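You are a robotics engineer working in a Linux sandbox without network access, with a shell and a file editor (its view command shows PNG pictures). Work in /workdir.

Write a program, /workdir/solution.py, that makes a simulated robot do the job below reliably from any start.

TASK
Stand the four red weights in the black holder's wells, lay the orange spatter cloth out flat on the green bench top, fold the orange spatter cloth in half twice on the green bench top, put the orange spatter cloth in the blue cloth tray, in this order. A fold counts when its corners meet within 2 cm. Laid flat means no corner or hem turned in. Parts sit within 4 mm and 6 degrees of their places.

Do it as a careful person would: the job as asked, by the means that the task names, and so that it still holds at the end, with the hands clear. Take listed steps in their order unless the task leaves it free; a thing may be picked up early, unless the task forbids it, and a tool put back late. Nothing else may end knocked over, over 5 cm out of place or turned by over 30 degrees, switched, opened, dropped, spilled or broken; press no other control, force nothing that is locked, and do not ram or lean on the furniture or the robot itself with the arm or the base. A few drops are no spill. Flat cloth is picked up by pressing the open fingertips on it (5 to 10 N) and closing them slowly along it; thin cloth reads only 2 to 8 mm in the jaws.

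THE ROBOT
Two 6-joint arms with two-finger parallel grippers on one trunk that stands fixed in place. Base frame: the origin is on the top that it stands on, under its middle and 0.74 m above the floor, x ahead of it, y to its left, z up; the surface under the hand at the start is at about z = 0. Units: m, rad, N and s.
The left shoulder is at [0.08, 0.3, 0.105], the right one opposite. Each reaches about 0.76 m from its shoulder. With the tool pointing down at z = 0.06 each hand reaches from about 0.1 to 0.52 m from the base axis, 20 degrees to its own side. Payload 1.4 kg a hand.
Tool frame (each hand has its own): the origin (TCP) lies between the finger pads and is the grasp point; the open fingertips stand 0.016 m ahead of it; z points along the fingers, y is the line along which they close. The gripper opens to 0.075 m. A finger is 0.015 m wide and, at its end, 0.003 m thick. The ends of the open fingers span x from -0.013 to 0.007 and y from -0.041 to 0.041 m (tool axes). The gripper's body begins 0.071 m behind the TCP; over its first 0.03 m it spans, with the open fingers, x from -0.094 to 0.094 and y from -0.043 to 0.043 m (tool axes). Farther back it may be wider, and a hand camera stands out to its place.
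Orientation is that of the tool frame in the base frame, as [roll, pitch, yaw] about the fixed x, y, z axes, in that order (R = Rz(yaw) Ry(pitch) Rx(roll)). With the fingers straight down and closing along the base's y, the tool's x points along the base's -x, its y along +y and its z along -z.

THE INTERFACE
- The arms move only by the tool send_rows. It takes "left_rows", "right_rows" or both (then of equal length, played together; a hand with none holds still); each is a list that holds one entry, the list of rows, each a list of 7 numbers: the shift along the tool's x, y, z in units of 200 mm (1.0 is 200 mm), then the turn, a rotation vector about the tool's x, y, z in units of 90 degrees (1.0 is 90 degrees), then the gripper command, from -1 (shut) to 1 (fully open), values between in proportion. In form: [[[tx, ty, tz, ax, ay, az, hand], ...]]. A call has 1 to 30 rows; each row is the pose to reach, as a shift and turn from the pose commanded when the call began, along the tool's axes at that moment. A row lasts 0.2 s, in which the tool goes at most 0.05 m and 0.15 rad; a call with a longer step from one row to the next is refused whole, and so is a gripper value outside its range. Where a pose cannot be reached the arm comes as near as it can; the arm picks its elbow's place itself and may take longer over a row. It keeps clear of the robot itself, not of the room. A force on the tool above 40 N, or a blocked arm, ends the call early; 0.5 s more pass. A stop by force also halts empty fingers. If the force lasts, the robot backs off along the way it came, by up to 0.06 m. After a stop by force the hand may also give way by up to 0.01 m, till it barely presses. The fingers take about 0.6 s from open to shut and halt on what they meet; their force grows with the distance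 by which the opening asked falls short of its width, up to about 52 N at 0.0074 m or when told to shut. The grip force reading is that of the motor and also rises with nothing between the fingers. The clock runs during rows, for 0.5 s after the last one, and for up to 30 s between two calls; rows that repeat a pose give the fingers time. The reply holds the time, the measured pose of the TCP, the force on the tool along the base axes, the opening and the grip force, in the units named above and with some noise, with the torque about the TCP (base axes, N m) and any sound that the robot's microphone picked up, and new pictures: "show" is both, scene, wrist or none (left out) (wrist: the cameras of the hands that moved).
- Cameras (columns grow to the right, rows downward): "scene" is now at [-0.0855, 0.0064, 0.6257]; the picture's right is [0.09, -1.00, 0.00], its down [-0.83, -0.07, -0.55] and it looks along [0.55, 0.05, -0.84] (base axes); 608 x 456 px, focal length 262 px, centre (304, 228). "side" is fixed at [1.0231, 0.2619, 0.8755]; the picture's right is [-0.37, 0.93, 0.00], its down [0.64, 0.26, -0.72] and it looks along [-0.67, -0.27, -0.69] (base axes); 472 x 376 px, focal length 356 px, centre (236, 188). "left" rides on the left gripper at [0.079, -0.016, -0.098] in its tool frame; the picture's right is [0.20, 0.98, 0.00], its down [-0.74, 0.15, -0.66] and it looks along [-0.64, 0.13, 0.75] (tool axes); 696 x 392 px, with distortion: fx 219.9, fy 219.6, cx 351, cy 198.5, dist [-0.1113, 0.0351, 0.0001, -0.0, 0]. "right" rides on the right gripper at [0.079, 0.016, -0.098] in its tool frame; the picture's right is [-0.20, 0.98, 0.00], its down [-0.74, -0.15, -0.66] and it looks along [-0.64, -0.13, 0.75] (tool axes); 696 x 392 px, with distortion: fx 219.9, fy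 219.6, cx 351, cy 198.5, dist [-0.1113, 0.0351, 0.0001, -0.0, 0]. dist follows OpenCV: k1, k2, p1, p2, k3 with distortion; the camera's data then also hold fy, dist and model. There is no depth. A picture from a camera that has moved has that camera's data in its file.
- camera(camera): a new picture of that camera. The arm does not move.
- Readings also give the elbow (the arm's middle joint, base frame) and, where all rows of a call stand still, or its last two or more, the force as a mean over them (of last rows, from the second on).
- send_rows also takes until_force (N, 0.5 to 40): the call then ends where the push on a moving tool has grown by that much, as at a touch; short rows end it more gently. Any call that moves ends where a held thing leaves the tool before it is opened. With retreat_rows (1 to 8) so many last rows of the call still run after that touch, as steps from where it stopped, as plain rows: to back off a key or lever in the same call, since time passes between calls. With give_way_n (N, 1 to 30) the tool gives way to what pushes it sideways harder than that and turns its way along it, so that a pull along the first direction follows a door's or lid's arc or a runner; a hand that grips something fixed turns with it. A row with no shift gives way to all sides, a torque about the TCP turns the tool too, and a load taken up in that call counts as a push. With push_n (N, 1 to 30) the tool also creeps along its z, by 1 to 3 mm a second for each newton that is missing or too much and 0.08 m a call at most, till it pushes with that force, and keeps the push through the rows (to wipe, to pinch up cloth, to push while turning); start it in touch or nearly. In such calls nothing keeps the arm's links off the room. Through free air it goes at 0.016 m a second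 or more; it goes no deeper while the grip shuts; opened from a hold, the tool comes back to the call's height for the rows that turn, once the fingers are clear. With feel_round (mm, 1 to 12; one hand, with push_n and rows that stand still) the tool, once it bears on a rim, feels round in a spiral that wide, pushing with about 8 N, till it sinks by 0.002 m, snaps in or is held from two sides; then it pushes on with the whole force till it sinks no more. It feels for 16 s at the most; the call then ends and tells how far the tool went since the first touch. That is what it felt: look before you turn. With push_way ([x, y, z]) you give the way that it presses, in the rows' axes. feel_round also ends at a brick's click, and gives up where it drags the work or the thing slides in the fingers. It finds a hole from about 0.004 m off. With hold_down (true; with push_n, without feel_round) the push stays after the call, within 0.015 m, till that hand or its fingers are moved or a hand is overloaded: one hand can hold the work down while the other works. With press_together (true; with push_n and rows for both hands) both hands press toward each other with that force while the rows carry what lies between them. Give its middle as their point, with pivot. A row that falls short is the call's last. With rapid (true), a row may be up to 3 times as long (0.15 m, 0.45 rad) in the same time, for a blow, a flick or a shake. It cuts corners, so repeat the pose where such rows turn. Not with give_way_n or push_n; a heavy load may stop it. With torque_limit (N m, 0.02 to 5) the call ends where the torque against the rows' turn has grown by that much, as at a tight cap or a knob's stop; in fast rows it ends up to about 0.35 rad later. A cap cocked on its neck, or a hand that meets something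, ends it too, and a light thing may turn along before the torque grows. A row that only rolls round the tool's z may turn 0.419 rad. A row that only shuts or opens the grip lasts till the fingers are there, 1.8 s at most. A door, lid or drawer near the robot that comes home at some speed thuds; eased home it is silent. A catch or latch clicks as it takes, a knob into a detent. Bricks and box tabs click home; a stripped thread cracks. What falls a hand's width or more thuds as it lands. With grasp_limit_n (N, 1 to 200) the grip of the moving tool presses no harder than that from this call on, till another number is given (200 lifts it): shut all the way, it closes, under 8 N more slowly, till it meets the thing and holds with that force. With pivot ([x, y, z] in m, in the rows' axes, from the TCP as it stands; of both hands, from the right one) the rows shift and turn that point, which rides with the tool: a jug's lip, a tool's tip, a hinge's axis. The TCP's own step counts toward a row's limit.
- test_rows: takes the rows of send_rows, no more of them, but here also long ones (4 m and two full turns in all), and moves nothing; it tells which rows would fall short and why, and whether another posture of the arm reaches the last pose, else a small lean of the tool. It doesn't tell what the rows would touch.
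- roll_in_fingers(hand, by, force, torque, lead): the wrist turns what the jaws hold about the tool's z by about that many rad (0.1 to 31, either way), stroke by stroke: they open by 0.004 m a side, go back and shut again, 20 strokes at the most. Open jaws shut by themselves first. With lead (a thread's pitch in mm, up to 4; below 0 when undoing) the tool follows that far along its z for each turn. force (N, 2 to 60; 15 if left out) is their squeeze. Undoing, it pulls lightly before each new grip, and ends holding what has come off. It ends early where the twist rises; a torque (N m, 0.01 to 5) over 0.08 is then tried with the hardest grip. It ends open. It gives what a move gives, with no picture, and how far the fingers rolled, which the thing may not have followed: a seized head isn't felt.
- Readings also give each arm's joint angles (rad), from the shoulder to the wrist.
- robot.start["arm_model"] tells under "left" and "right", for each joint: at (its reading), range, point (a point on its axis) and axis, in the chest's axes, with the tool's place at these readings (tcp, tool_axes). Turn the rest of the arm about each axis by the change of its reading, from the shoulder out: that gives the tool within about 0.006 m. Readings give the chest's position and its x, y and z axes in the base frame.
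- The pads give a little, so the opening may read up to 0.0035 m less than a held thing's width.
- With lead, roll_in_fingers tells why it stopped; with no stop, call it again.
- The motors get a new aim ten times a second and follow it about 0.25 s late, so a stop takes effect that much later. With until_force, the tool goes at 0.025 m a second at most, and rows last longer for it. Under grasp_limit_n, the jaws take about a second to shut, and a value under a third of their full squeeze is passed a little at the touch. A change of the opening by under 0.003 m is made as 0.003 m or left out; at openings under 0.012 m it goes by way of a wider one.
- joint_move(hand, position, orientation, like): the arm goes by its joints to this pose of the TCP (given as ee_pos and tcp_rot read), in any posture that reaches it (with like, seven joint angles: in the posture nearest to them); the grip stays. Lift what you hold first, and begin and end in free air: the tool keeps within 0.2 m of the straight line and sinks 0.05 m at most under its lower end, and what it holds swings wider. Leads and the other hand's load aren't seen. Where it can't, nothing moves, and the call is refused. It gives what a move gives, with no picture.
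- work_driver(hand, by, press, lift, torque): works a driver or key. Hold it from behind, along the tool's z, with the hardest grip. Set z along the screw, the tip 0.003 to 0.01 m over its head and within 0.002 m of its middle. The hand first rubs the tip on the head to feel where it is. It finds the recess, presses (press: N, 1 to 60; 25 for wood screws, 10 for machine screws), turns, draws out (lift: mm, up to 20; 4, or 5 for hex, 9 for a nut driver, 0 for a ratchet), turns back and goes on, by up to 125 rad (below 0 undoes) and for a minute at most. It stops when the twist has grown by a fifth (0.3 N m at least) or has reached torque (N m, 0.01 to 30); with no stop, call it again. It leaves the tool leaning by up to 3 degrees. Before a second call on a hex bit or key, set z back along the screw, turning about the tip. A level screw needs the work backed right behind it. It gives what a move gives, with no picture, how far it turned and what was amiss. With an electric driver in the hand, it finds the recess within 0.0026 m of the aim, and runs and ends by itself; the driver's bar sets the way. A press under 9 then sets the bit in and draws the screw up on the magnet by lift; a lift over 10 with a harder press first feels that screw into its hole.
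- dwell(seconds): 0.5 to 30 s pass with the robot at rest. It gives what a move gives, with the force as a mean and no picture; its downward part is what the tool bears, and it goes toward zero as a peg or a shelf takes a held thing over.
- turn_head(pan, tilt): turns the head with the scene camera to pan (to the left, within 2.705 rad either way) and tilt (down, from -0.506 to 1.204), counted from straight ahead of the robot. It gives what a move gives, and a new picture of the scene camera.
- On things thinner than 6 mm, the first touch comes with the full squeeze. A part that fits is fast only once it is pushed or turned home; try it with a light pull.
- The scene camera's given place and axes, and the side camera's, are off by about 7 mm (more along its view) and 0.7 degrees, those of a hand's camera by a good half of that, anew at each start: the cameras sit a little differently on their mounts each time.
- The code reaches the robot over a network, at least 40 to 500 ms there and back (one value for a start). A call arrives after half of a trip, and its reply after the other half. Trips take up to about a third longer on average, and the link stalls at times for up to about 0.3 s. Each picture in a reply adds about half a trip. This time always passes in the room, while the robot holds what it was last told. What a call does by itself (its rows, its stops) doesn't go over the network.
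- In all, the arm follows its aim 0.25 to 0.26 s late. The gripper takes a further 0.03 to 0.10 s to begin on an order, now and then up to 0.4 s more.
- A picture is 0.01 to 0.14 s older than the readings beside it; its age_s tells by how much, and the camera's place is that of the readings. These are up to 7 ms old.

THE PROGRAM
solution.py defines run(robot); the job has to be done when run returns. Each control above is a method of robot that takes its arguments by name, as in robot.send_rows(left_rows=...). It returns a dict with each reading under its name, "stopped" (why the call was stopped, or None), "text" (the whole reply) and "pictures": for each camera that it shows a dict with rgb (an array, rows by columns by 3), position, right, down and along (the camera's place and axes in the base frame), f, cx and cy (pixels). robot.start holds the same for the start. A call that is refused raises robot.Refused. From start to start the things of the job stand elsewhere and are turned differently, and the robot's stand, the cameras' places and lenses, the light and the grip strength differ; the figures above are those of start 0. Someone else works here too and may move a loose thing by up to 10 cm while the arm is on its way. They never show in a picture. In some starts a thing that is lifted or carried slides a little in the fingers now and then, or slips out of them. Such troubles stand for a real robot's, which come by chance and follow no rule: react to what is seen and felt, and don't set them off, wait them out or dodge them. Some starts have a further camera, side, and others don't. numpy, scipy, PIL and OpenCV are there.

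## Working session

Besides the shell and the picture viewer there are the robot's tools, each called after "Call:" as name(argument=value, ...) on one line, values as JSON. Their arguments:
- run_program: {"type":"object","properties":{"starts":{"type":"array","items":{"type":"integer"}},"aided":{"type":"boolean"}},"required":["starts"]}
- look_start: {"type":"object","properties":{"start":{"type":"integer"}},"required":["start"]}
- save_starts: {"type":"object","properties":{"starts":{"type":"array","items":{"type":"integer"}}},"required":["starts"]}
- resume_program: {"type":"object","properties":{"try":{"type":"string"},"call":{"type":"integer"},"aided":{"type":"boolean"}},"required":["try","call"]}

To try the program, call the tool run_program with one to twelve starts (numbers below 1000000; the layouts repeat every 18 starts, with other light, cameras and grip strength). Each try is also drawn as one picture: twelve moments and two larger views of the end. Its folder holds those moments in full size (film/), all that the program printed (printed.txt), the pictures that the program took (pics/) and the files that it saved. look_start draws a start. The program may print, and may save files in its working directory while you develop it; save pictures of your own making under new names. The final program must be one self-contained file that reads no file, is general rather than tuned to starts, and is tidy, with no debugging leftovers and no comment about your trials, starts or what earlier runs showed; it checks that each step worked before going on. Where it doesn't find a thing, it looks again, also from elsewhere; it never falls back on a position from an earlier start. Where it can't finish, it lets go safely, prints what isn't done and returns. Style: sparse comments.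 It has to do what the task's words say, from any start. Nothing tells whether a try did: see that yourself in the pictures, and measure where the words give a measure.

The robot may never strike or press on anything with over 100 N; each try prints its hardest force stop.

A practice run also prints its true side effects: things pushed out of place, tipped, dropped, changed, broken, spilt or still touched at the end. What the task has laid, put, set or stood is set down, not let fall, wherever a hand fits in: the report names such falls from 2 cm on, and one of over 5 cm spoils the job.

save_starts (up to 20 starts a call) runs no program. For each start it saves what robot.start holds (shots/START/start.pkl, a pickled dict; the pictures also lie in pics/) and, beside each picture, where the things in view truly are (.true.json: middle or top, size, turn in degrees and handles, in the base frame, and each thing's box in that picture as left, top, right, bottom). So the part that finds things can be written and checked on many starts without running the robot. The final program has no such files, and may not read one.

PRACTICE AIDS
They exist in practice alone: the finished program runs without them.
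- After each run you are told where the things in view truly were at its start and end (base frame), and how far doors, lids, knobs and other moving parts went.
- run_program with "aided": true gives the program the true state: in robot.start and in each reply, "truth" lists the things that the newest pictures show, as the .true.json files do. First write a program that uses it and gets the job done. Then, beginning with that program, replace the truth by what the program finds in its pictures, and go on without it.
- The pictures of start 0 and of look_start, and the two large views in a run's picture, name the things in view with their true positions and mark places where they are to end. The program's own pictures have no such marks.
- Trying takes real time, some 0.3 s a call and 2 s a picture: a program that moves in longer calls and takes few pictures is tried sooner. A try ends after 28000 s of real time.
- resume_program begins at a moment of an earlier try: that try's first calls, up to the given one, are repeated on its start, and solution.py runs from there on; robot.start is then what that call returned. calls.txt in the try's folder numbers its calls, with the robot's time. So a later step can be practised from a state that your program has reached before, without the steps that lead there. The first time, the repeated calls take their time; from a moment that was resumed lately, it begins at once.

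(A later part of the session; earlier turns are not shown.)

```bash
cd /workdir && cat src/2_vision.py src/2_vision_cloth.py src/3_setup.py
```

```text
# ---------------------------------------------------------------- pictures

class View:
    """A picture with its colour classes and its camera's corrected pose."""

    def __init__(self, picture, arm=None):
        self.rgb = picture['rgb']
        self.focal = np.array([picture['f'], picture.get('fy', picture['f'])])
        self.centre = np.array([picture['cx'], picture['cy']]) - .5
        self.bend = picture.get('dist', (0., 0.))[:2]
        if arm:
            self.q = arm.q
            self.mount(arm)
        else:
            self.place = np.array(picture['position'])
            self.axes = Rotation.from_matrix([picture[k] for k in ('right', 'down', 'along')]).as_matrix()
        r, g, b = cv2.GaussianBlur(self.rgb.astype(np.float32), (0, 0), .7).transpose(2, 0, 1)
        warm, cold = (r - g) / (r + g + 10), (b - g) / (b + g + 10)
        self.light = (r + g + b) / 3
        self.masks = {'green': (warm < -.08) & (cold < .08), 'blue': (warm < -.1) & (cold > .12),
                      'red': (warm > .35) & (cold > -.17), 'orange': (warm > .14) & (cold < -.17),
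                      'grey': (np.abs(warm) < .1) & (np.abs(cold) < .17)}
        dim = self.masks['green'] & (g < .5 * np.median(np.r_[g[self.masks['green']], 0]))
        self.masks['black'] = self.masks['grey'] & (self.light < 130) | dim
        self.masks['bench'] = self.masks['green'] & ~dim
        self.contrast = {'blue': g - b, 'red': g - r, 'orange': g - r, 'grey': g - r, 'black': 1.7 * g - r}

    def mount(self, arm, error=None):
        self.hand = p, R = arm.true(self.q, error)[:2]
        self.place, self.axes = p + R @ arm.lens_place, arm.lens_turn @ R.T

    def corrected(self, error):
        view = object.__new__(View)
        view.__dict__.update(self.__dict__)
        view.place, view.axes = self.place + error[3:] @ self.axes, turn(error[:3]) @ self.axes
        return view

    def project(self, points):
        local = (points - self.place) @ self.axes.T
        flat = local[..., :2] / np.maximum(local[..., 2:], 1e-3)
        r2 = (flat ** 2).sum(-1, keepdims=True)
        return flat * (1 + self.bend[0] * r2 + self.bend[1] * r2 ** 2) * self.focal + self.centre

    def rays(self, pixels):
        flat = seen = (pixels - self.centre) / self.focal
        for _ in range(10):
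            r2 = (flat ** 2).sum(-1, keepdims=True)
            flat = seen / (1 + self.bend[0] * r2 + self.bend[1] * r2 ** 2)
        return np.concatenate([flat, np.ones_like(flat[..., :1])], -1) @ self.axes

    def on_level(self, pixels, z=0.):
        rays = self.rays(pixels)
        return (self.place + rays * (z - self.place[2]) / np.minimum(rays[..., 2:], -1e-3))[..., :2]

    def blobs(self, colour, least):
        count, labels, stats, _ = cv2.connectedComponentsWithStats(self.masks[colour].astype(np.uint8))
        return [np.argwhere(labels == k)[:, ::-1] for k in range(1, count) if stats[k, cv2.CC_STAT_AREA] >= least]


class Chart:
    """A picture seen from above, on one level."""

    def __init__(self, view, z=0., cell=.005, low=(-.1, -.85), high=(.8, .85)):
        self.view, self.low, self.cell = view, np.array(low), cell
        x, y = (np.arange(a, b, cell) for a, b in zip(low, high))
        points = np.stack(np.broadcast_arrays(x[None], y[:, None], z), -1)
        self.pixels = np.clip(view.project(points), -9999, 9999).astype(np.float32)

    def __getitem__(self, colour):
        return cv2.remap(self.view.masks[colour].astype(np.float32), self.pixels, None, cv2.INTER_LINEAR)

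    def points(self, cells):
        return self.low + self.cell * np.asarray(cells)

    def cells(self, points):
        return (points - self.low) / self.cell

    def room(self, free, points):
        """How far the points lie inside a mask."""
        mask = np.pad(free[1:-1, 1:-1].astype(np.uint8), 1)
        return self.cell * sample(cv2.distanceTransform(mask, cv2.DIST_L2, 5), self.cells(points))


def sample(image, pixels):
    return map_coordinates(image.astype(np.float32), [pixels[..., 1], pixels[..., 0]], order=1)


Box = namedtuple('Box', 'colour top foot height')
HOLDER = Box('black', np.array([.1435, .1435]), np.array([.1435, .1435]), .017)
TRAY = Box('blue', np.array([.281, .281]), np.array([.274, .274]), .026)
PLATE = Box('grey', np.array([.07, .198]), np.array([.07, .198]), .002)
WELL_PITCH, WELL_FLOOR = .073, .005
DISC_RADIUS, DISC_HEIGHT, KNOB_HEIGHT, KNOB_WIDTH = .02, .012, .043, .021


def wells_of(holder):
    corners = np.array([[1, 1], [1, -1], [-1, 1], [-1, -1]]) * WELL_PITCH / 2
    return holder[:2] + corners @ turn(UP * holder[2])[:2, :2].T


def box_outline(box, pose, eye, level=0.):
    """Colour, points and anticlockwise tangents of a box's outline as seen from the eye."""
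    points, tangents = [], []
    for k in range(4):
        out = towards(pose[2] + k * np.pi / 2)
        beyond = (eye[:2] - pose[:2]) @ out - box.top[k % 2] / 2
        shows_foot = beyond * box.height / (eye[2] - box.height) > (box.top - box.foot)[k % 2] / 2
        size, z = (box.foot, 0.) if shows_foot else (box.top, box.height)
        along = np.linspace(-.42, .42, 20)[:, None] * size[1 - k % 2] * across(out)
        points.append(np.c_[pose[:2] + out * size[k % 2] / 2 + along, np.full(20, z + level)])
        tangents.append(np.tile(at(across(out), 0), (20, 1)))
    return box.colour, np.vstack(points), np.vstack(tangents)


def disc_outline(foot, eye, sunk=False):
    low, high = np.linspace(-1.3, 1.3, 15), np.linspace(1.75, 2.2, 3)
    rim = towards(bearing(eye - foot) + np.r_[low, high, -high]).T
    points = np.c_[DISC_RADIUS * rim, np.r_[np.full(15, sunk * DISC_HEIGHT), np.full(6, DISC_HEIGHT)]]
    return 'red', foot + points, np.c_[across(rim), np.zeros(len(rim))]


def outline_pixels(view, outline):
    pixels = view.project(outline[1])
    return pixels, across(unit(view.project(outline[1] + 1e-4 * outline[2]) - pixels))


def borders(view, colour):
    return view.masks[colour], ~view.masks['red'] if colour == 'red' else view.masks['bench']


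def best_shift(view, outline, reach):
    pixels, normals = outline_pixels(view, outline)
    steps = np.arange(-reach, reach + 1, 2)
    shifts = np.array(list(itertools.product(steps, steps)))
    inside, outside = borders(view, outline[0])
    score = sum((sample(inside, pixels + shifts[:, None] - d * normals)
                 * sample(outside, pixels + shifts[:, None] + d * normals)).sum(1) for d in (4, 8))
    return shifts[np.argmax(score - .05 * norm(shifts))]


def find_edges(view, outline, reach, shift=0):
    pixels, normals = outline_pixels(view, outline)
    pixels = pixels + shift
    steps = np.arange(-reach - 3, reach + 3.01, .5)
    lines = pixels[:, None] + steps[None, :, None] * normals[:, None]
    inside, outside = (sample(mask, lines) > .7 for mask in borders(view, outline[0]))
    profile = sample(view.contrast[outline[0]], lines)
    slope = profile[:, 2:] - profile[:, :-2]
    valid = slope[:, 5:-5] * inside[:, :-12] * outside[:, 12:]
    near = valid.argmax(1)[:, None] + 5 + np.arange(-4, 5)
    weight = np.maximum(np.take_along_axis(slope, near, 1), 0) ** 2 + 1e-9
    offset = (weight * steps[1:-1][near]).sum(1) / weight.sum(1) + .5 * (outline[0] == 'red')
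    limits = np.array(view.rgb.shape[1::-1]) - 1
    seen = ((lines[:, [0, -1]] > 0) & (lines[:, [0, -1]] < limits)).all((1, 2))
    return pixels + offset[:, None] * normals, normals, seen & (valid.max(1) > 2)


def fit_outlines(sights, guess, spread, reaches, search=0):
    """Fits the numbers that sights(x) turns into (view, outline) pairs; also counts each outline's matches."""
    x = guess = np.array(guess, float)
    for reach in reaches:
        found = [find_edges(view, outline, reach, best_shift(view, outline, search) if search else 0)
                 for view, outline in sights(x)]
        search, soft = 0, max(.4, reach / 3)

        def misses(x):
            return [((view.project(outline[1]) - pixels) * normals).sum(1)[good]
                    for (view, outline), (pixels, normals, good) in zip(sights(x), found)]

        def cost(z):
            miss = np.concatenate(misses(guess + z * spread))
            return np.r_[np.sign(miss) * soft * np.sqrt(np.log1p((miss / (soft * stretch)) ** 2)) * stretch, .6 * z]

        for stretch in (10, 1) if reach > 6 else (1,):
            x = guess + spread * least_squares(cost, (x - guess) / spread, max_nfev=8).x
    return x, [int((np.abs(miss) < 1.2).sum()) for miss in misses(x)]


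def find_box(view, box):
    """Rough pose of a square thing on the bench, or None."""
    chart = Chart(view, box.height / 2)
    inside, green = chart[box.colour], chart['green']
    half, best = box.top[0] / 2, (0, None)
    steps = np.arange(-int(1.6 * half / chart.cell), int(1.6 * half / chart.cell) + 1) * chart.cell
    for yaw in np.arange(-np.pi / 4, np.pi / 4, .07):
        x, y = np.meshgrid(steps, steps)
        out = np.maximum(np.abs(x * np.cos(yaw) + y * np.sin(yaw)), np.abs(y * np.cos(yaw) - x * np.sin(yaw))) - half
        core, ring = (out < 0) * 1., ((out > .002) & (out < .022)) * 1.
        filled = cv2.filter2D(inside, -1, core / core.sum()) - 2 * cv2.filter2D(green, -1, core / core.sum())
        score = np.maximum(filled, 0) * cv2.filter2D(green, -1, ring / ring.sum())
        if score.max() > best[0]:
            best = score.max(), np.r_[chart.points(np.unravel_index(score.argmax(), score.shape)[::-1]), yaw]
    return best[1] if best[0] > .15 else None


def find_fingertip(view, expected):
    """The pixel of a fingertip in front of a plain coloured ground, or None."""
    x, y = np.round(expected).astype(int) - 26
    patch = cv2.GaussianBlur(view.rgb[y:y + 56, x:x + 52].astype(np.float32), (0, 0), .8)
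    chroma = patch - patch.mean(2, keepdims=True)
    contrast = chroma @ unit(np.median(chroma[:30].reshape(-1, 3), 0))
    ground, finger = np.percentile(contrast, 60), np.percentile(contrast[-10:], 8)
    if ground - finger < 7:
        return None
    mask = cv2.resize(contrast, None, fx=4, fy=4, interpolation=cv2.INTER_CUBIC) < (ground + finger) / 2
    _, labels, stats, _ = cv2.connectedComponentsWithStats(mask.astype(np.uint8))
    rows, columns = np.nonzero(labels == 1 + stats[1:, cv2.CC_STAT_AREA].argmax())
    top = rows.min()
    if top < 12 or top > 175 or not (14 < (rows == top + 16).sum() < 56 and (rows == top + 48).sum() < 95):
        return None
    return np.array([x + (columns[rows < top + 6].mean() - 1.5) / 4, y + (top - 1.5) / 4])


class Patch:
    """The cloth's outline on one level, as far as a picture shows it."""

    def __init__(self, view, z=.002, cell=.002, centre=(.35, 0.), half=(.4, .75)):
        self.chart = chart = Chart(view, z, cell, np.subtract(centre, half), np.add(centre, half))
        count, labels, stats, _ = cv2.connectedComponentsWithStats((chart['orange'] > .5).astype(np.uint8))
        areas = stats[:, cv2.CC_STAT_AREA] * (np.arange(count) > 0)
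        self.mask = (areas >= max(.15 * areas.max(), 20))[labels]
        self.area = self.mask.sum() * cell ** 2
        contours = cv2.findContours(self.mask.astype(np.uint8), cv2.RETR_EXTERNAL, cv2.CHAIN_APPROX_NONE)[0]
        cells = np.vstack([np.zeros((0, 1, 2), int), *contours])[:, 0]
        dark = cv2.erode((view.masks['black'] & ~view.masks['green']).astype(np.uint8), np.ones((4, 4)))
        clear = np.pad(1 - cv2.dilate(dark, np.ones((11, 11)))[3:-3, 3:-3], 3)
        self.rim = chart.points(cells)
        self.edge = self.rim[sample(clear, chart.pixels[cells[:, 1], cells[:, 0]]) > .5]

    def line(self, start, way, length, width=.015):
        """The piece of edge near a stretch, as a point and a direction, or None."""
        for width in (width, width / 2, .003):
            along, aside = (self.edge - start) @ way, (self.edge - start) @ across(way)
            near = (along > .008) & (along < length) & (np.abs(aside) < width)
            if near.sum() * self.chart.cell < .012 or np.ptp(along[near]) < .3 * length:
                return None
            slope, offset = np.polyfit(along[near], aside[near], 1)
            start, way = start + offset * across(way), unit(way + slope * across(way))
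        return start, way

    def corner(self, tip, inward, length=.07, width=.02):
        """The tip and the inward direction of a right-angled corner near a guess, or None."""
        for width in (width, .008):
            lines = [self.line(tip, towards(bearing(inward) + side * np.pi / 4), length, width) for side in (-1, 1)]
            if None in lines or abs(lines[0][1] @ lines[1][1]) > .45:
                return None
            (a, u), (b, v) = lines
            tip, inward = a + u * ((b - a) @ across(v)) / (u @ across(v)), unit(u + v)
        return tip, inward


# ---------------------------------------------------------------- calibration and survey

FINGERTIPS = np.array([[.0065, -.0395, TIP], [.0065, .0395, TIP]])


class Bench:
    """Where the holder and the tray stand, and the calibration that rests on them."""

    def __init__(self, rig):
        self.rig = rig
        self.view = self.holder = self.tray = self.holder_arm = self.tray_arm = None

    def calibrate(self):
        rig = self.rig
        for arm in rig.arms:
            p = arm.pose[0]
            rig.anchor(arm, at(p, .14), tool(arm.heading(p), .2))
        for heading, tilt in ((1.45, 1.), (1.1, .9), (1.7, 1.1)):
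            rig.park(*rig.arms, heading=heading)
            view = View(rig.call('turn_head', pan=0., tilt=tilt)['pictures']['scene'])
            if self.calibrate_scene(view) and self.calibrate_lenses() and self.calibrate_arms():
                return
        raise Unfinished('the holder and the tray could not be measured')

    def calibrate_scene(self, view):
        rough = find_box(view, HOLDER), find_box(view, TRAY)
        if rough[0] is None or rough[1] is None:
            return False

        def sights(x):
            seen = view.corrected(x[:6])
            boxes = [(HOLDER, x[6:9]), (TRAY, x[9:])] + [(PLATE, at(arm.base - .001, 0)) for arm in self.rig.arms]
            return [(seen, box_outline(box, pose, view.place)) for box, pose in boxes]

        spread = np.r_[[.012] * 3, .007, .007, .012, [.03, .03, .1] * 2]
        x, counts = fit_outlines(sights, np.r_[np.zeros(6), rough[0], rough[1]], spread, (8, 4, 2))
        self.rig.scene_error, self.holder, self.tray = x[:6], x[6:9], x[9:]
        self.view = view.corrected(x[:6])
        self.holder_arm, self.tray_arm = sorted(self.rig.arms, key=lambda arm: norm(arm.base - self.holder[:2]))
        return min(counts[:2]) >= 25

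    def plain_views(self, arm):
        """Poses in which both fingertips stand out against the bench or the tray, the best first."""
        chart = Chart(self.view)
        headings, reaches = (x.ravel() for x in np.meshgrid(np.arange(-1.3, .55, .1) * -arm.side, np.arange(.2, .37, .02)))
        out = towards(headings).T
        spots = arm.base + reaches[:, None] * out
        room = np.min([sum(chart.room(chart[colour] > .5, spots + .03 * out + side * across(out))
                           for colour in ('green', 'blue')) for side in (-.06, .06)], 0)
        return [(at(spots[k], .075), tool(headings[k])) for k in np.argsort(-room)]

    def calibrate_lenses(self):
        rig = self.rig
        waiting = {arm: self.plain_views(arm) for arm in rig.arms}
        for k in (0, 4, 12):
            rig.move({arm: rig.route(arm, *poses[k]) for arm, poses in waiting.items()}, look=True)
            waiting = {arm: poses for arm, poses in waiting.items() if not self.calibrate_lens(arm, rig.views[arm])}
            if not waiting:
                return True
        return False

    @staticmethod
    def calibrate_lens(arm, view):
        tips = view.hand[0] + FINGERTIPS @ view.hand[1].T
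        pixels = [find_fingertip(view, expected) for expected in view.project(tips)]
        if pixels[0] is None or pixels[1] is None:
            return False
        fit = least_squares(lambda x: np.r_[(view.project(tips - x) - pixels).ravel(), 80 * x], np.zeros(3))
        if np.abs(fit.fun).max() > 2.5:
            return False
        arm.lens_place = arm.lens_place + view.hand[1].T @ fit.x
        return True

    def calibrate_arms(self):
        rig = self.rig
        targets = {self.tray_arm: (TRAY, self.tray), self.holder_arm: (HOLDER, self.holder)}
        views = {arm: [] for arm in rig.arms}
        for back, aside, z, lean, swivel in ((.04, -.03, .12, .1, .7), (.03, 0, .1, 0., 0.), (.01, 0, .1, .45, 0.),
                                             (.04, .08, .12, .1, -.8)):
            plans = {}
            for arm, (_, pose) in targets.items():
                out = unit(pose[:2] - arm.base)
                reach = np.clip(norm(pose[:2] - arm.base) - back, .19, .33)
                p = at(arm.base + reach * out - arm.side * aside * across(out), z)
                R = tool(arm.heading(p), lean, -arm.side * swivel)
                plans[arm] = [Step(p, R)] if views[arm] else rig.route(arm, p, R)
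            rig.move(plans, look=True, rest=2)
            for arm in rig.arms:
                views[arm].append(rig.views[arm])
        return all([self.calibrate_joints(arm, views[arm], *targets[arm]) for arm in rig.arms])

    @staticmethod
    def calibrate_joints(arm, views, box, pose):
        eyes = []
        for view in views:
            view.mount(arm)
            eyes.append(view.place)

        def sights(x):
            for view, eye in zip(views, eyes):
                view.mount(arm, x[:9])
                yield view, box_outline(box, x[9:], eye)

        spread = np.r_[.012, .01, .01, .06, .04, .04, [.004] * 3, .0012, .0012, .004]
        x, counts = fit_outlines(sights, np.r_[np.zeros(9), pose], spread, (14, 8, 4, 2), search=40)
        if sorted(counts)[1] < 18:
            return False
        arm.error = x[:9]
        return True

    def survey(self):
        """A scene picture, in which the holder and the tray are found anew if they have moved."""
        view = self.view = self.rig.look()
        self.holder, self.tray = (self.follow(view, box, pose) for box, pose in ((HOLDER, self.holder), (TRAY, self.tray)))
        return view

    @staticmethod
    def follow(view, box, pose):
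        def fit(guess):
            return fit_outlines(lambda x: [(view, box_outline(box, x, view.place))], guess, np.array([.01, .01, .05]), (4, 2))

        x, count = fit(pose)
        if count[0] >= 40:
            return x if norm(x[:2] - pose[:2]) > .003 else pose
        rough = find_box(view, box)
        if rough is not None:
            x, again = fit(rough)
            if again[0] > max(25, count[0] + 10):
                return x
        return pose

    @property
    def wells(self):
        return wells_of(self.holder)
```

```bash
cd /workdir && cat src/5_hands.py dev/cl.py dev/e_c5.py dev/resume.py dev/show.sh dev/build.sh dev/debug.py
```

```text
# ---------------------------------------------------------------- handling cloth

class Hands:
    """Pinching, carrying and letting go of cloth. A grip's facing is 1 if the cloth lies ahead of the hand, else -1."""

    def __init__(self, rig):
        self.rig = rig
        self.facing = {}

    @staticmethod
    def stance(arm, point, inward, facings=(1, -1), slack=.6):
        """Cost, axes and facing of a hand with both fingertips on the bench, closing across the inward direction."""
        options = []
        for facing in facings:
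            for off in np.arange(-slack, slack + .01, .15):
                heading = bearing(inward * facing) + off
                outward = np.cos(heading - arm.heading(point))
                for lean in np.arange(0, .9, .1) * np.sign(outward):
                    options.append((abs(off) + .6 * abs(lean) + .1 * (1 - outward), heading, lean, facing))
        for cost, heading, lean, facing in sorted(options):
            R = tool(heading, lean)
            if abs(wrap(heading - arm.heading(point))) < 2 and all(
                    arm.reaches(at(point, .002) - back * R[:, 2], R) for back in (TIP, .05)):
                return cost, R, facing
        return np.inf, None, 0

    @staticmethod
    def toe(R):
        """The lowest point of the fingers' ends, from the TCP."""
        return R @ [.001 - .006 * np.clip(R[2, 0] / .08, -1, 1), 0., TIP]

    def touching(self, point, R, back=0.):
        return at(point, 0.) - self.toe(R) - back * R[:, 2]

    @staticmethod
    def nearest_axes(arm, p, roll):
        """The tool's axes at p with the least lean and about this roll."""
        leans = np.arange(-.6, 1.9, .07)
        leans = leans[np.argsort(np.abs(leans - max(0., 3 * p[2] - .35) - .01))]
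        for wanted in (np.clip(roll, -1.85, 1.85), np.clip(roll, -1.4, 1.4), np.copysign(1., roll)):
            for lean in leans:
                R = tool(arm.heading(p), lean, wanted)
                if arm.reaches(p, R):
                    return R
        return tool(arm.heading(p), np.clip(3 * p[2] + .5, 0, 1.4), np.clip(roll, -1.4, 1.4))

    def airborne(self, arm, p, body):
        """A step that holds the cloth at p, with its body leaving the fingers towards a bearing."""
        return Step(p, self.nearest_axes(arm, p, wrap(body + (self.facing[arm] < 0) * np.pi - arm.heading(p))), press=0.)

    def pinch(self, grips, jaw=.045, press=7.):
        """grips: a point and the tool's axes for each arm, which hovers there already."""
        self.rig.move({arm: [Step(self.touching(point, R, .015), R, jaw), Step(self.touching(point, R), pace=.008),
                             Step(press=press, rows=2)] for arm, (point, R) in grips.items()}, rest=1)
        try:
            self.rig.move({arm: [Step(jaw=0., rows=10), Step(rows=2)] for arm in grips}, rest=0)
        except Stopped:
            self.rig.move({arm: [Step(self.touching(point, R), R, 0., press), Step(rows=3)]
                           for arm, (point, R) in grips.items()}, rest=0)
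        self.rig.move({arm: [Step(press=0.), Step(self.touching(point, R, .03), pace=.015)]
                       for arm, (point, R) in grips.items()}, rest=0)
        return [arm for arm in grips if arm.width > .0008]

    def carry(self, paths, pace=.035, rest=1):
        """paths: for each arm, places and the bearings of the cloth's body there."""
        self.rig.move({arm: [self.airborne(arm, p, body)._replace(pace=pace) for p, body in path]
                       for arm, path in paths.items()}, rest=rest)

    def slide(self, strokes, press=5.):
        """strokes: for each arm, the two points between which its shut fingers drag the cloth along the bench."""
        poses = {arm: [(xy, self.nearest_axes(arm, at(xy, TIP), -arm.heading(xy))) for xy in ends]
                 for arm, ends in strokes.items()}
        self.rig.move({arm: self.rig.route(arm, self.touching(*a, .04), a[1]) + [
            Step(jaw=0.), Step(self.touching(*a), pace=.01), Step(press=press, rows=2), Step(self.touching(*b), b[1], pace=.012),
            Step(rows=2), Step(press=0.), Step(self.touching(*b, .04), pace=.02)] for arm, (a, b) in poses.items()})
def snap(rig, tag, cams=('scene',)):
    for c in cams:
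        try: rig.call('camera', camera=c)
        except Exception as e: pass
        _LOG[-1]['tag'] = tag
    C, o = tcloth(); dbg('SNAP', tag, None if C is None else np.round(C, 3).tolist(), o, 'w', rig.left.width, rig.right.width)
    return C
def lane(b):
    C = b.tray[:2] + np.array([[1, -1], [-1, -1]]) * .14 @ turn(UP * b.tray[2])[:2, :2].T
    return (C[:, 1].min() + b.holder[1] + .072) / 2
def grab(h, arm, tip, inward, depth=.025, facings=(1, -1), **k):
    rig = h.rig; point = tip + depth * inward
    cost, R, facing = h.stance(arm, point, inward, facings); dbg('stance', arm.name, point, cost, facing)
    h.facing[arm] = facing
    rig.go(arm, *rig.route(arm, h.touching(point, R, .05), R), Step(jaw=.045), look=True)
    _LOG[-1]['tag'] = 'hover'
    got = h.pinch({arm: (point, R)}, **k); dbg('pinched', arm.name, arm.width)
    rig.look(arm); _LOG[-1]['tag'] = 'pinched'
    return got
def line(a, b, n=5):
    return [a + (b - a) * s for s in np.arange(1, n + 1) / n]
def body_of(h, arm):
    R = arm.goal[1]; return bearing(-R[:, 0] * h.facing[arm])
def blend(h, arm, goal, body, n=5):
    b0 = body_of(h, arm); off = (h.facing[arm] < 0) * np.pi
    p = arm.goal[0]; r0 = wrap(b0 + off - arm.heading(p)); r1 = wrap(body + off - arm.heading(goal))
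    return [(q, arm.heading(q) + r0 + (r1 - r0) * s - off) for q, s in zip(line(p, goal, n), np.arange(1, n + 1) / n)]
def tips_dir(view, c):
    ch = Chart(view, 0., .002, c - .05, c + .05); m = ch['orange'] > .5
    P = ch.points(np.argwhere(m)[:, ::-1]); P = P[norm(P - c) < .045]
    return unit(P.mean(0) - c)
def stretch(h, mid, z, span, x=.4):
    rig = h.rig; L, R = rig.arms
    paths = {a: blend(h, a, np.array([x, mid + a.side * span / 2, z]), -a.side * np.pi / 2, 6) for a in rig.arms}
    h.carry(paths)
    while span < .56:
        span += .03
        h.carry({a: [(np.array([x, mid + a.side * span / 2, z]), -a.side * np.pi / 2)] for a in rig.arms}, pace=.012)
        got = norm(L.pose[0] - R.pose[0]); dbg('span', span, got, L.force, R.force, L.width, R.width)
        if span - got > .018: break
    return got
def put(h, goals, press=3., jaw=.045):
    """goals: arm -> (point, inward)"""
    rig = h.rig; st = {}
    for a, (point, inward) in goals.items():
        cost, R, f = h.stance(a, point, inward, (h.facing[a],), slack=.9); dbg('put stance', a.name, cost)
        st[a] = (point, R if R is not None else a.goal[1])
    rig.move({a: [Step(h.touching(p, R, .012), R, pace=.02), Step(h.touching(p, R), pace=.008), Step(press=press, rows=2),
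                  Step(jaw=jaw, rows=6), Step(press=0.), Step(h.touching(p, R, .05), pace=.02)] for a, (p, R) in st.items()}, look=True)
    _LOG[-1]['tag'] = 'put'
def grab2(h, goals, slack=.3, jaw=.045, press=7., facings=(1, -1)):
    rig = h.rig; st = {}
    for a, (point, inward) in goals.items():
        cost, R, h.facing[a] = h.stance(a, point, inward, facings, slack=slack); dbg('stance', a.name, point, cost, h.facing[a]); st[a] = (point, R)
    rig.move({a: rig.route(a, h.touching(p, R, .05), R) + [Step(jaw=jaw)] for a, (p, R) in st.items()}, look=True); _LOG[-1]['tag'] = 'hover'
    got = h.pinch(st, jaw, press); dbg('pinched', [(a.name, a.width) for a in st])
    for a in st: rig.look(a); _LOG[-1]['tag'] = 'pinched'
    return got
def flatten_truth(rig, b, h):
    A, B = rig.arms; mid = lane(b); far = truth('bench')[0]['top'][0] + .36
    C = snap(rig, 'start')
    for k in range(3):
        try:
            if grab(h, A, C[2, :2], tips_dir(rig.look(), C[2, :2]), depth=.025 + .008 * k): break
        except Stopped: rig.recover(A)
        rig.park(A); C = snap(rig, 'start')
    top = np.array([.36, mid - .1, .52])
    up = at(A.goal[0][:2] * .7 + top[:2] * .3, .22)
    h.carry({A: blend(h, A, up, -np.pi / 2 if h.facing[A] > 0 else np.pi, 3)}, rest=0)
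    h.carry({A: blend(h, A, top, -2.3 if h.facing[A] > 0 else np.pi - .8)}, rest=1)
    h.carry({A: blend(h, A, np.array([.4, mid + .42, .17]), -np.pi / 2, 7)}, pace=.035)
    C = snap(rig, 'kite'); v = rig.look()
    P = v.on_level(max(v.blobs('orange', 100), key=len)); tip = P[np.argmax(norm(P - A.goal[0][:2]))]
    grab(h, B, tip, tips_dir(v, tip))
    span = stretch(h, mid + .04, .32, .42)
    def both(x, z, y, n=4, body=0.): return {a: blend(h, a, np.array([x, y + a.side * span / 2, z]), -a.side * (np.pi / 2 - body), n) for a in rig.arms}
    y = mid + .3 - span / 2
    h.carry(both(.52, .3, y)); h.carry(both(.22, .09, y), pace=.03)
    h.carry({B: blend(h, B, np.array([.2, mid - .08, .04]), np.pi / 2, 3)})
    rig.go(B, Step(jaw=.06, rows=3), Step(B.goal[0] + .05 * UP)); rig.park(B)
    C = snap(rig, 'triangle'); k = 1 if C[1, 0] > C[3, 0] else 3
    grab(h, B, C[k, :2], tips_dir(rig.look(), C[k, :2]))
    span = stretch(h, mid, .44, .33) - .005
    snap(rig, 'edge', ('scene', 'side'))
    h.carry(both(far + .03, .44, mid), rest=2); h.carry(both(far + .03, .25, mid)); 
    near = far - .015 - .4 + .018
    h.carry(both(near + .15, .1, mid), pace=.03); h.carry(both(near + .01, .04, mid, body=.7), pace=.02)
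    snap(rig, 'laid', ('scene',))
    put(h, {a: (np.array([near, mid + a.side * span / 2]), towards(-a.side * np.pi / 4)) for a in rig.arms})
    rig.park(*rig.arms)
    return snap(rig, 'flat'), mid
def sides(C):
    """near-left, far-left, far-right, near-right"""
    P = C[:, :2]; m = P.mean(0)
    return np.array([P[np.argmax((P - m) @ d)] for d in ([-1, 1], [1, 1], [1, -1], [-1, -1])])
def mism(C):
    D = norm(C[:, None, :2] - C[None, :, :2]); o = np.argsort(D[0])[1]; r = [k for k in (1, 2, 3) if k != o]
    return np.round((C[o] - C[0])[:2] * 1000), np.round((C[r[1]] - C[r[0]])[:2] * 1000), (0, o, *r)
def corner_goals(P, Q, centre, depth=.025):
    out = []
    for c in (P, Q):
        d = unit(centre - c); out.append((c + depth * d, d))
    return out
def tag(t): _LOG[-1]['tag'] = t
def see_corner(view, tip, inward, z, width=.025):
    return Patch(view, z, .001, tip, (.11, .11)).corner(tip, inward, width=width)
def pinch_corners(h, targets, depth=.022, jaw=.04, press=7., facings=(1, -1), slack=.3):
    rig = h.rig; st = {}; h.level = {}
    for a, (tip, inward) in targets.items():
        cost, R, h.facing[a] = h.stance(a, tip + depth * inward, inward, facings, slack=slack); dbg('stance', a.name, tip, cost, h.facing[a])
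        st[a] = [tip + depth * inward, R, tip, inward]
    rig.move({a: rig.route(a, h.touching(s[0], s[1], .035), s[1]) + [Step(jaw=jaw)] for a, s in st.items()}, look=True); tag('hover')
    for a, s in st.items():
        c = see_corner(rig.views[a], s[2], s[3], .002); dbg('hover', a.name, c)
        if c: s[0], s[2] = c[0] + depth * c[1], c[0]
    todo = list(st)
    for k in range(3):
        rig.move({a: [Step(h.touching(st[a][0], st[a][1]) + .012 * UP, press=0.), Step(h.touching(st[a][0], st[a][1]), pace=.006), Step(press=press, rows=2)] for a in todo}, look=True, rest=1); tag('touch')
        for a in list(todo):
            s = st[a]; p, R = a.pose; toe = p + h.toe(R); h.level[a] = toe[2]
            c = see_corner(rig.views[a], s[2], s[3], toe[2] + .001)
            miss = c[0] + depth * c[1] - toe[:2] if c else np.zeros(2); dbg('touch', a.name, c, 'toe', toe, 'miss', miss)
            if norm(miss) < .003 or k == 2: todo.remove(a)
            else: s[0], s[2] = s[0] + miss, c[0]
        if not todo: break
        rig.move({a: [Step(a.goal[0] + .012 * UP, press=0.)] for a in todo}, rest=0)
    close(h, st, press)
    return st
def close(h, st, press=7., rows=10):
    rig = h.rig
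    try: rig.move({a: [Step(jaw=0., rows=rows), Step(rows=2)] for a in st}, rest=0)
    except Stopped:
        rig.move({a: [Step(h.touching(s[0], s[1]), s[1], 0., press), Step(rows=3)] for a, s in st.items()}, rest=0)
    rig.move({a: [Step(press=0.), Step(h.touching(s[0], s[1], .025), pace=.015)] for a, s in st.items()}, rest=0, look=True); tag('pinched')
    dbg('pinched', [(a.name, a.width) for a in st])
@guarded
def run(robot):
    rig, b = resumed(robot); h = Hands(rig); A, B = rig.arms; mid = lane(b); dbg('mid', mid)
    C = snap(rig, 'flat'); Q = sides(C); D = .022
    pinch_corners(h, {A: (Q[1], unit(Q[3] - Q[1])), B: (Q[2], unit(Q[0] - Q[2]))}, facings=(-1,), depth=D)
    span = .41 - 2 * D * .707 - .012
    def both(x, z, n=4, body=-.7): return {a: blend(h, a, np.array([x, mid + a.side * span / 2, z]), -a.side * (np.pi / 2 - body), n) for a in rig.arms}
    h.carry(both(.46, .25)); h.carry(both(.5, .45), rest=4)
    snap(rig, 'hang', ('side',))
    h.carry(both(.48, .41, 2), rest=0, pace=.025); h.carry(both(.22, .17, 5), pace=.025)
    C = snap(rig, 'half', ('scene',))
    low = C[np.argsort(C[:, 2])[:2], :2]; l, r = low[np.argsort(-low[:, 1])]; e = unit(r - l); n = -across(e)
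    tips = {A: l, B: r}; inw = {a: unit(n + a.side * e) for a in rig.arms}
    def to(back, z, k=3): return {a: blend(h, a, at(tips[a] + D * inw[a] + back * n + a.side * .006 * e, z), bearing(inw[a]), k) for a in rig.arms}
    h.carry(to(.19, .21, 2), rest=0, pace=.025); h.carry(to(.06, .09), pace=.02)
    for a in rig.arms:
        v = rig.look(a); tag('near'); c = see_corner(v, tips[a], inw[a], h.level[a] + .001); dbg('target', a.name, tips[a], c)
        if c: tips[a] = c[0]
    st = {a: (tips[a] + D * inw[a], h.stance(a, tips[a] + D * inw[a], inw[a], (-1,), slack=.3)[1]) for a in rig.arms}
    rig.move({a: [Step(h.touching(p - .004 * n + a.side * .004 * e, R) + .025 * UP, R, pace=.015), Step(h.touching(p + a.side * .004 * e, R) + (h.level[a] + .003) * UP, pace=.006)] for a, (p, R) in st.items()}, look=True, rest=2); tag('down')
    snap(rig, 'down', ('side',))
    rig.move({A: [Step(press=4., rows=2), Step(jaw=.04, rows=8), Step(press=0.), Step(A.goal[0] + .04 * UP, pace=.015)],
              B: [Step(), Step(jaw=.04, rows=8), Step(press=0.), Step(B.goal[0] + .04 * UP, pace=.015)]}, look=True); tag('put')
    rig.park(*rig.arms); C = snap(rig, 'fold1', ('scene', 'side')); dbg(mism(C))
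"""usage: resume.py TRY CALL files...   builds solution.py with the state after that call embedded"""
import sys, pickle, base64, zlib, subprocess, numpy as np
d, n = '/workdir/runs/' + sys.argv[1], int(sys.argv[2])
L = pickle.load(open(d + '/log.pkl', 'rb'))
e = [e for e in L['log'] if e['n'] == n][0]
def plain(x):
    if isinstance(x, dict): return {k: plain(v) for k, v in x.items() if k not in ('rgb', 'text')}
    if isinstance(x, (list, tuple)): return [plain(v) for v in x]
    if isinstance(x, np.ndarray): return x.tolist()
    if isinstance(x, np.generic): return x.item()
    return x
# the aim is updated after the call returns: take the state logged at the beginning of the next call if there is one
nxt = [x for x in L['log'] if x['n'] == n + 1]
arms = e.get('after') or (nxt[0]['arms'] if nxt and nxt[0]['name'] == 'camera' else e['arms'])
assert e['name'] == 'camera' or 'after' in e or (nxt and nxt[0]['name'] == 'camera'), 'resume at a camera call'
st = plain(dict(start=L['start'], arms=arms, scene_error=e['scene_error'], holder=L['holder'], tray=L['tray'], n=n, extra=e.get('extra', {})))
open('/workdir/dev/_state.py', 'w').write('\n_STATE = ' + repr(st) + '''
_START = _STATE['start']
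def resumed(robot):
    class R: start = _START
    rig = Rig(R); rig.robot = robot
    for a in rig.arms:
        for k, v in _STATE['arms'][a.name].items():
            setattr(a, k, tuple(np.array(x) for x in v) if k == 'aim' else np.array(v) if isinstance(v, list) else v)
    rig.scene_error = np.array(_STATE['scene_error']); _T['n'] = _STATE['n']
    b = Bench(rig); b.holder, b.tray = np.array(_STATE['holder']), np.array(_STATE['tray'])
    b.holder_arm, b.tray_arm = sorted(rig.arms, key=lambda arm: norm(arm.base - b.holder[:2]))
    b.view = rig.look()
    return rig, b
''')
subprocess.run(['/workdir/dev/build.sh', 'dev/_state.py'] + sys.argv[3:])
#!/bin/bash
# show.sh RUN [tagged args]
cd /workdir/dev; date; d=$(ls -d ../runs/$1_start* | tr '\n' ' '); for x in $d; do echo $x; grep -v '^ \|^Traceback\|^$' $x/dbg.txt | cut -c1-190 | tail -${N:-40}; done
python3 -c "
from off import *
tagged('$d'.split(),${2:-cols=6,sc=.9})"
#!/bin/bash
cd /workdir; cat src/*.py > dev/sol.py
if [ -n "$1" ]; then cat src/*.py dev/debug.py "$@" > solution.py; else cat src/*.py > solution.py; fi
python3 -m py_compile solution.py && date


# ================================================================ development only
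import pickle as _pk, time as _tm, traceback as _tb
_LOG = []; _OUT = open('dbg.txt', 'w'); _T = {'t': 0., 'truth': None, 'n': 0}
np.set_printoptions(suppress=True, linewidth=200, precision=4)
def dbg(*a):
    print('[%d %.0f]' % (_T['n'], _T['t']), *a, file=_OUT, flush=True)
def truth(word):
    return [t for t in (_T['truth'] or []) if word in t['name']]
def tcloth():
    t = truth('spatter')
    return (np.array(t[0]['own_corners']), t[0]['lies_open']) if t else (None, None)
_call = Rig.call
def _logged(self, name, **kw):
    r = _call(self, name, **kw)
    _T['n'] += 1; _T['t'] = r.get('t', _T['t'])
    if r.get('truth'): _T['truth'] = r['truth']
    st = {a.name: dict(q=a.q, goal_q=a.goal_q, error=a.error, lens_place=a.lens_place, lens_turn=a.lens_turn, way=a.way, aim=a.aim, jaw=a.jaw, press=a.press) for a in self.arms}
    _LOG.append(dict(n=_T['n'], name=name, kw={k: v for k, v in kw.items() if not k.endswith('_rows')}, reply=r, arms=st, scene_error=self.scene_error, wall=_tm.time()))
    if r.get('stopped'): dbg('STOPPED', r['stopped'])
    for k in r:
        if 'out of reach' in k: dbg('REACH', k[:5], r[k])
    txt = r.get('text', '')
    for line in txt.split('\n'):
        if name not in ('camera', 'test_rows') and not line.startswith(('t:', 'left', 'right', 'chest', 'head', 'stopped')): dbg('TEXT', line)
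    return r
Rig.call = _logged
def save_log(robot):
    _pk.dump(dict(start=robot.start, log=_LOG), open('log.pkl', 'wb'))
def guarded(f):
    def g(robot):
        _T['truth'] = robot.start.get('truth'); t0 = _tm.time()
        try:
            f(robot)
        except Exception:
            dbg(_tb.format_exc()); print(_tb.format_exc()[-400:])
        finally:
            dbg('real', round(_tm.time() - t0)); save_log(robot)
    return g
_BENCH = []
_binit = Bench.__init__
def _bi(self, rig): _binit(self, rig); _BENCH.append(self)
Bench.__init__ = _bi
_save = save_log
def save_log(robot):
    b = _BENCH[-1] if _BENCH else None
    extra = dict(holder=b.holder, tray=b.tray) if b else {}
    _pk.dump(dict(start=globals().get('_START', robot.start), log=_LOG, **extra), open('log.pkl', 'wb'))

_play = Rig.play
def _played(self, tracks, look, rest):
    try: _play(self, tracks, look, rest)
    finally:
        _LOG[-1]['after'] = {a.name: dict(q=a.q, goal_q=a.goal_q, error=a.error, lens_place=a.lens_place, lens_turn=a.lens_turn, way=a.way, aim=a.aim, jaw=a.jaw, press=a.press) for a in self.arms}
    for a in tracks:
        if norm(a.pose[0] - a.goal[0]) > .014: dbg('SHORT', a.name, 'goal', a.goal[0], 'is', a.pose[0])
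Rig.play = _played
```

```bash
cd /workdir && cat src/1_core.py
```

```text
"""Stands the weights in the holder, then spreads the cloth, folds it twice and lays it in the tray."""
import itertools
from collections import namedtuple

import cv2
import numpy as np
from scipy.ndimage import map_coordinates
from scipy.optimize import least_squares
from scipy.spatial.transform import Rotation

UP = np.array([0., 0., 1.])
TIP = .016
OPEN = .075


class Unfinished(Exception):
    pass


class Stopped(Exception):
    pass


# ---------------------------------------------------------------- geometry

def turn(vector):
    return cv2.Rodrigues(np.asarray(vector, float))[0]


def turn_of(R):
    return Rotation.from_matrix(R).as_rotvec()


def norm(v):
    return np.linalg.norm(v, axis=-1)


def unit(v):
    return v / np.maximum(norm(v), 1e-12)[..., None]


def bearing(v):
    return np.arctan2(v[1], v[0])


def towards(angle):
    return np.array([np.cos(angle), np.sin(angle)])


def across(v):
    return np.stack([-v[..., 1], v[..., 0]], -1)


def wrap(angle):
    return (angle + np.pi) % (2 * np.pi) - np.pi


def at(xy, z):
    return np.array([xy[0], xy[1], z])


def tool(heading, lean=0., roll=0.):
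    """Fingers down, leaning towards the heading and closing across it, then rolled about themselves."""
    return turn(UP * heading) @ turn([0, -lean, 0]) @ np.diag([-1., 1., -1.]) @ turn(-UP * roll)


def gap_to_path(points, a, b):
    share = np.clip((points - a) @ (b - a) / max((b - a) @ (b - a), 1e-9), 0, 1)
    return norm(points - a - share[:, None] * (b - a)).min(initial=1.)


# ---------------------------------------------------------------- arms

Step = namedtuple('Step', 'p R jaw press rows pace', defaults=(None, None, None, None, 1, .04))


class Arm:
    """Kinematics of one arm, with the calibrated difference between its readings and the truth."""
    JOINTS = [0, 1, 3, 4, 5, 6]
    STIFFNESS = np.array([80., 80., 80., 20., 10., 10.])
    SAG = np.array([0., -.002, .002, -.002, 0., 0.])
    LAG, LAG_PER_REACH = np.array([.005, .004, .015, .017, .009, .01]), np.array([0., .04, 0., 0., 0., 0.])

    def __init__(self, name, start):
        model, chest = start['arm_model'][name], np.array(start['chest position'])
        self.name, self.side = name, 1 if name == 'left' else -1
        self.home = np.array(model['at'])[self.JOINTS]
        self.low, self.high = np.array(model['range'])[self.JOINTS].T
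        self.low[2] = .25
        self.points = np.array(model['point'])[self.JOINTS] + chest
        self.axes = unit(np.array(model['axis'])[self.JOINTS])
        self.tcp = np.array(model['tcp']) + chest
        self.tcp_axes = Rotation.from_matrix(np.array(model['tool_axes']).T).as_matrix()
        self.base = self.points[0, :2]
        self.home_jacobian = self.chain(self.posture(at(self.base + [.34, 0], .1)))[2][:3]
        self.error = np.zeros(9)
        self.way = np.zeros(6)
        self.jaw, self.press = OPEN, 0.
        self.read(start)
        self.rebase()
        camera = start['pictures'][name]
        p, R = self.reading
        self.lens_turn = Rotation.from_matrix(np.array([camera[k] for k in ('right', 'down', 'along')]) @ R).as_matrix()
        self.lens_place = R.T @ (camera['position'] - p)

    def posture(self, p):
        return np.array([bearing(p[:2] - self.base) * self.axes[0, 2], .4, 1.45, 1.2, 1.57, 0.])

    def chain(self, q):
        R, t, points, axes = np.eye(3), np.zeros(3), [], []
        for axis, point, angle in zip(self.axes, self.points, q - self.home):
            points.append(R @ point + t)
            axes.append(R @ axis)
            Q = turn(axis * angle)
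            t, R = t + R @ (point - Q @ point), R @ Q
        p, axes = R @ self.tcp + t, np.array(axes)
        return p, R @ self.tcp_axes, np.vstack([np.cross(axes, p - np.array(points)).T, axes.T])

    def true(self, q, error=None):
        error = self.error if error is None else error
        p, R, J = self.chain(q + error[:6])
        return p + error[6:9] - self.home_jacobian @ error[:6], R, J

    def solve(self, p, R, q=None, margin=.07, model=None):
        """Joint readings that put the tool at a pose, or as near as they can, and the miss."""
        q = self.posture(p) if q is None else q
        low, high = self.low + margin, self.high - margin
        for _ in range(25):
            now, axes, J = (model or self.true)(q)
            miss = np.r_[p - now, .1 * turn_of(R @ axes.T)]
            if norm(miss) < 5e-5:
                break
            J[3:] *= .1
            pull = J.T @ miss
            J[:, ((q <= low) & (pull < 0)) | ((q >= high) & (pull > 0))] = 0
            change = J.T @ np.linalg.solve(J @ J.T + 2e-5 * np.eye(6), miss)
            q = np.clip(q + change / max(1., 2 * np.abs(change).max()), low, high)
            if norm(change) < 1e-4:
                break
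        return q, norm(miss)

    def clears_base(self, p, R):
        lens, wrist = p + R @ self.lens_place, p - .1 * R[:, 2]
        return p[2] > .2 or norm(lens[:2] - self.base) > .1 and norm(wrist[:2] - self.base) > .115

    def reaches(self, p, R):
        return self.clears_base(p, R) and self.solve(p, R)[1] < 5e-4

    def heading(self, p):
        return bearing(p[:2] - self.base)

    def least_lean(self, points, heading=None, start=0., roll=0.):
        for lean in np.arange(start, 1.9, .07):
            if all(self.reaches(p, tool(self.heading(p) if heading is None else heading, lean, roll)) for p in points):
                return lean
        return None

    def read(self, reply):
        self.reading = (np.array(reply[self.name + '_ee_pos']),
                        Rotation.from_euler('xyz', reply[self.name + '_tcp_rot']).as_matrix())
        angles = np.array(reply[self.name + '_joint angles'])[self.JOINTS]
        self.q = self.solve(*self.reading, angles, -.1, self.chain)[0]
        self.width = reply[self.name + '_width']
        self.force = np.array(reply.get(self.name + '_mean force', reply[self.name + '_contact_force']))

    def rebase(self):
        self.aim, self.goal_q, self.press = self.reading, self.q, 0.

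    @property
    def pose(self):
        return self.true(self.q)[:2]

    @property
    def goal(self):
        return self.true(self.goal_q)[:2]

    def command(self, p, R, press):
        """The pose to ask for, so that the soft joints come to rest at p, R and press down."""
        q = self.solve(p, R, self.goal_q, .03)[0]
        self.way = np.clip(self.way + (q - self.goal_q) / .003, -1, 1)
        self.goal_q, self.press = q, press
        bend = -press * self.chain(q)[2][2] / self.STIFFNESS
        lag = self.LAG + self.LAG_PER_REACH * norm(p[:2] - self.base)
        return self.chain(np.clip(q + self.SAG + lag * self.way + bend, self.low, self.high))[:2]


class Rig:
    """Both arms and the cameras; moves are given in true base coordinates."""

    def __init__(self, robot):
        self.robot = robot
        self.left, self.right = self.arms = [Arm(name, robot.start) for name in ('left', 'right')]
        self.scene_error = np.zeros(6)
        self.views = {}

    def call(self, name, **arguments):
        reply = getattr(self.robot, name)(**arguments)
        for arm in self.arms:
            if arm.name + '_ee_pos' in reply:
                arm.read(reply)
        self.views = {arm: View(reply['pictures'][arm.name], arm) for arm in self.arms
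                      if arm.name in reply.get('pictures', {})}
        return reply

    def look(self, arm=None):
        picture = self.call('camera', camera=arm.name if arm else 'scene')['pictures']
        return self.views[arm] if arm else View(picture['scene']).corrected(self.scene_error)

    def anchor(self, arm, p, R):
        """A move by the joints, after which the commanded pose is known again."""
        q = arm.solve(p, R)[0]
        aim = arm.chain(q)[:2]
        self.call('joint_move', hand=arm.name, position=aim[0].tolist(),
                  orientation=Rotation.from_matrix(aim[1]).as_euler('xyz').tolist(),
                  like=np.insert(q, 2, 0.).tolist())
        arm.aim, arm.goal_q, arm.press = aim, q, 0.

    def move(self, plans, look=False, rest=1):
        """Plays one list of steps for each arm, together."""
        tracks = {arm: [] for arm in plans}
        for steps in zip(*plans.values()):
            legs, count = [], 1
            for arm, step in zip(plans, steps):
                p, R = arm.goal
                shift = np.zeros(3) if step.p is None else step.p - p
                twist = np.zeros(3) if step.R is None else turn_of(step.R @ R.T)
                legs.append((arm, step, p, R, shift, twist, arm.jaw, arm.press))
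                count = max(count, step.rows, int(np.ceil(max(norm(shift) / step.pace, norm(twist) / .12))))
            for arm, step, p, R, shift, twist, jaw, press in legs:
                arm.jaw = jaw if step.jaw is None else step.jaw
                end = press if step.press is None else step.press
                for share in np.arange(1, count + 1) / count:
                    pose = arm.command(p + share * shift, turn(share * twist) @ R, press + share * (end - press))
                    tracks[arm].append((*pose, jaw + share * (arm.jaw - jaw) if step.rows > 1 else arm.jaw))
        self.play(tracks, look, rest)

    def go(self, arm, *steps, **options):
        self.move({arm: steps}, **options)
        return self.views.get(arm)

    def play(self, tracks, look, rest):
        rows, last = [], [arm.aim for arm in tracks]
        for row in zip(*tracks.values()):
            twists = [turn_of(new[1] @ old[1].T) for old, new in zip(last, row)]
            parts = int(max(max(norm(new[0] - old[0]) / .049, norm(twist) / .148)
                            for old, new, twist in zip(last, row, twists))) + 1
            rows += [[(old[0] + share * (new[0] - old[0]), turn(share * twist) @ old[1], new[2])
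                      for old, new, twist in zip(last, row, twists)] for share in np.arange(1, parts + 1) / parts]
            last = row
        rows += rows[-1:] * rest
        while rows:
            count = 1
            while count < min(30, len(rows)) and all(
                    norm(turn_of(arm.aim[1].T @ row[1])) < 2.9 for arm, row in zip(tracks, rows[count])):
                count += 1
            batch, rows, arguments = rows[:count], rows[count:], {}
            for i, arm in enumerate(tracks):
                p, R = arm.aim
                arguments[arm.name + '_rows'] = [[
                    [*(R.T @ (row[i][0] - p) / .2).tolist(), *(turn_of(R.T @ row[i][1]) / (np.pi / 2)).tolist(),
                     float(np.clip(2 * row[i][2] / OPEN - 1, -1, 1))] for row in batch]]
            reply = self.call('send_rows', show='wrist' if look and not rows else 'none', **arguments)
            for i, arm in enumerate(tracks):
                arm.aim = batch[-1][i][:2]
            reason = reply['stopped'] or next((key for key in reply if 'out of reach' in key), None)
            if reason:
                for arm in tracks:
                    arm.rebase()
                raise Stopped(reason)

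    def park_step(self, arm, heading=1.45):
        heading *= arm.side
        return Step(at(arm.base + .28 * towards(heading), .14), tool(heading, .2), press=0.)

    def route(self, arm, p, R, height=.13):
        """Steps that rise, swing round the arm's base at a safe height and come down to a pose."""
        now, axes = arm.goal
        steps = []
        for share in (0, .25, .5, .75, 1):
            heading = arm.heading(now) + share * wrap(arm.heading(p) - arm.heading(now))
            reach = norm(now[:2] - arm.base) * (1 - share) + norm(p[:2] - arm.base) * share
            point = at(arm.base + reach * towards(heading), max(height, now[2] + share * (p[2] - now[2])))
            ends = [turn(UP * (heading - arm.heading(x))) @ Q for x, Q in ((now, axes), (p, R))]
            rolls = [arm.solve(x, Q)[0][5] for x, Q in ((now, axes), (p, R))]
            spin = -arm.axes[5] @ arm.tcp_axes[:, 2] * (rolls[0] - rolls[1])
            twist = turn_of(ends[1] @ turn(-UP * spin) @ ends[0].T)
            Q = turn(share * twist) @ ends[0] @ turn(UP * spin * share)
            for lean in np.arange(0, .8, .1):
                leant = turn(lean * at(-across(towards(heading)), 0)) @ Q
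                if arm.reaches(point, leant):
                    Q = leant
                    break
            steps.append(Step(point, Q, press=0.))
        return steps + [Step(p, R)]

    def park(self, *arms, heading=1.45):
        self.move({arm: self.route(arm, *self.park_step(arm, heading)[:2]) for arm in arms}, rest=0)

    def recover(self, *arms):
        """Lets go, rises and takes a known pose, after a call that changed the commanded one."""
        for arm in arms:
            for _ in range(3):
                arm.rebase()
                p, R = arm.goal
                try:
                    self.go(arm, Step(jaw=max(arm.jaw, .045), rows=4), Step(at(p, max(p[2], .1))))
                    break
                except Stopped:
                    pass
            self.anchor(arm, *arm.goal)
```

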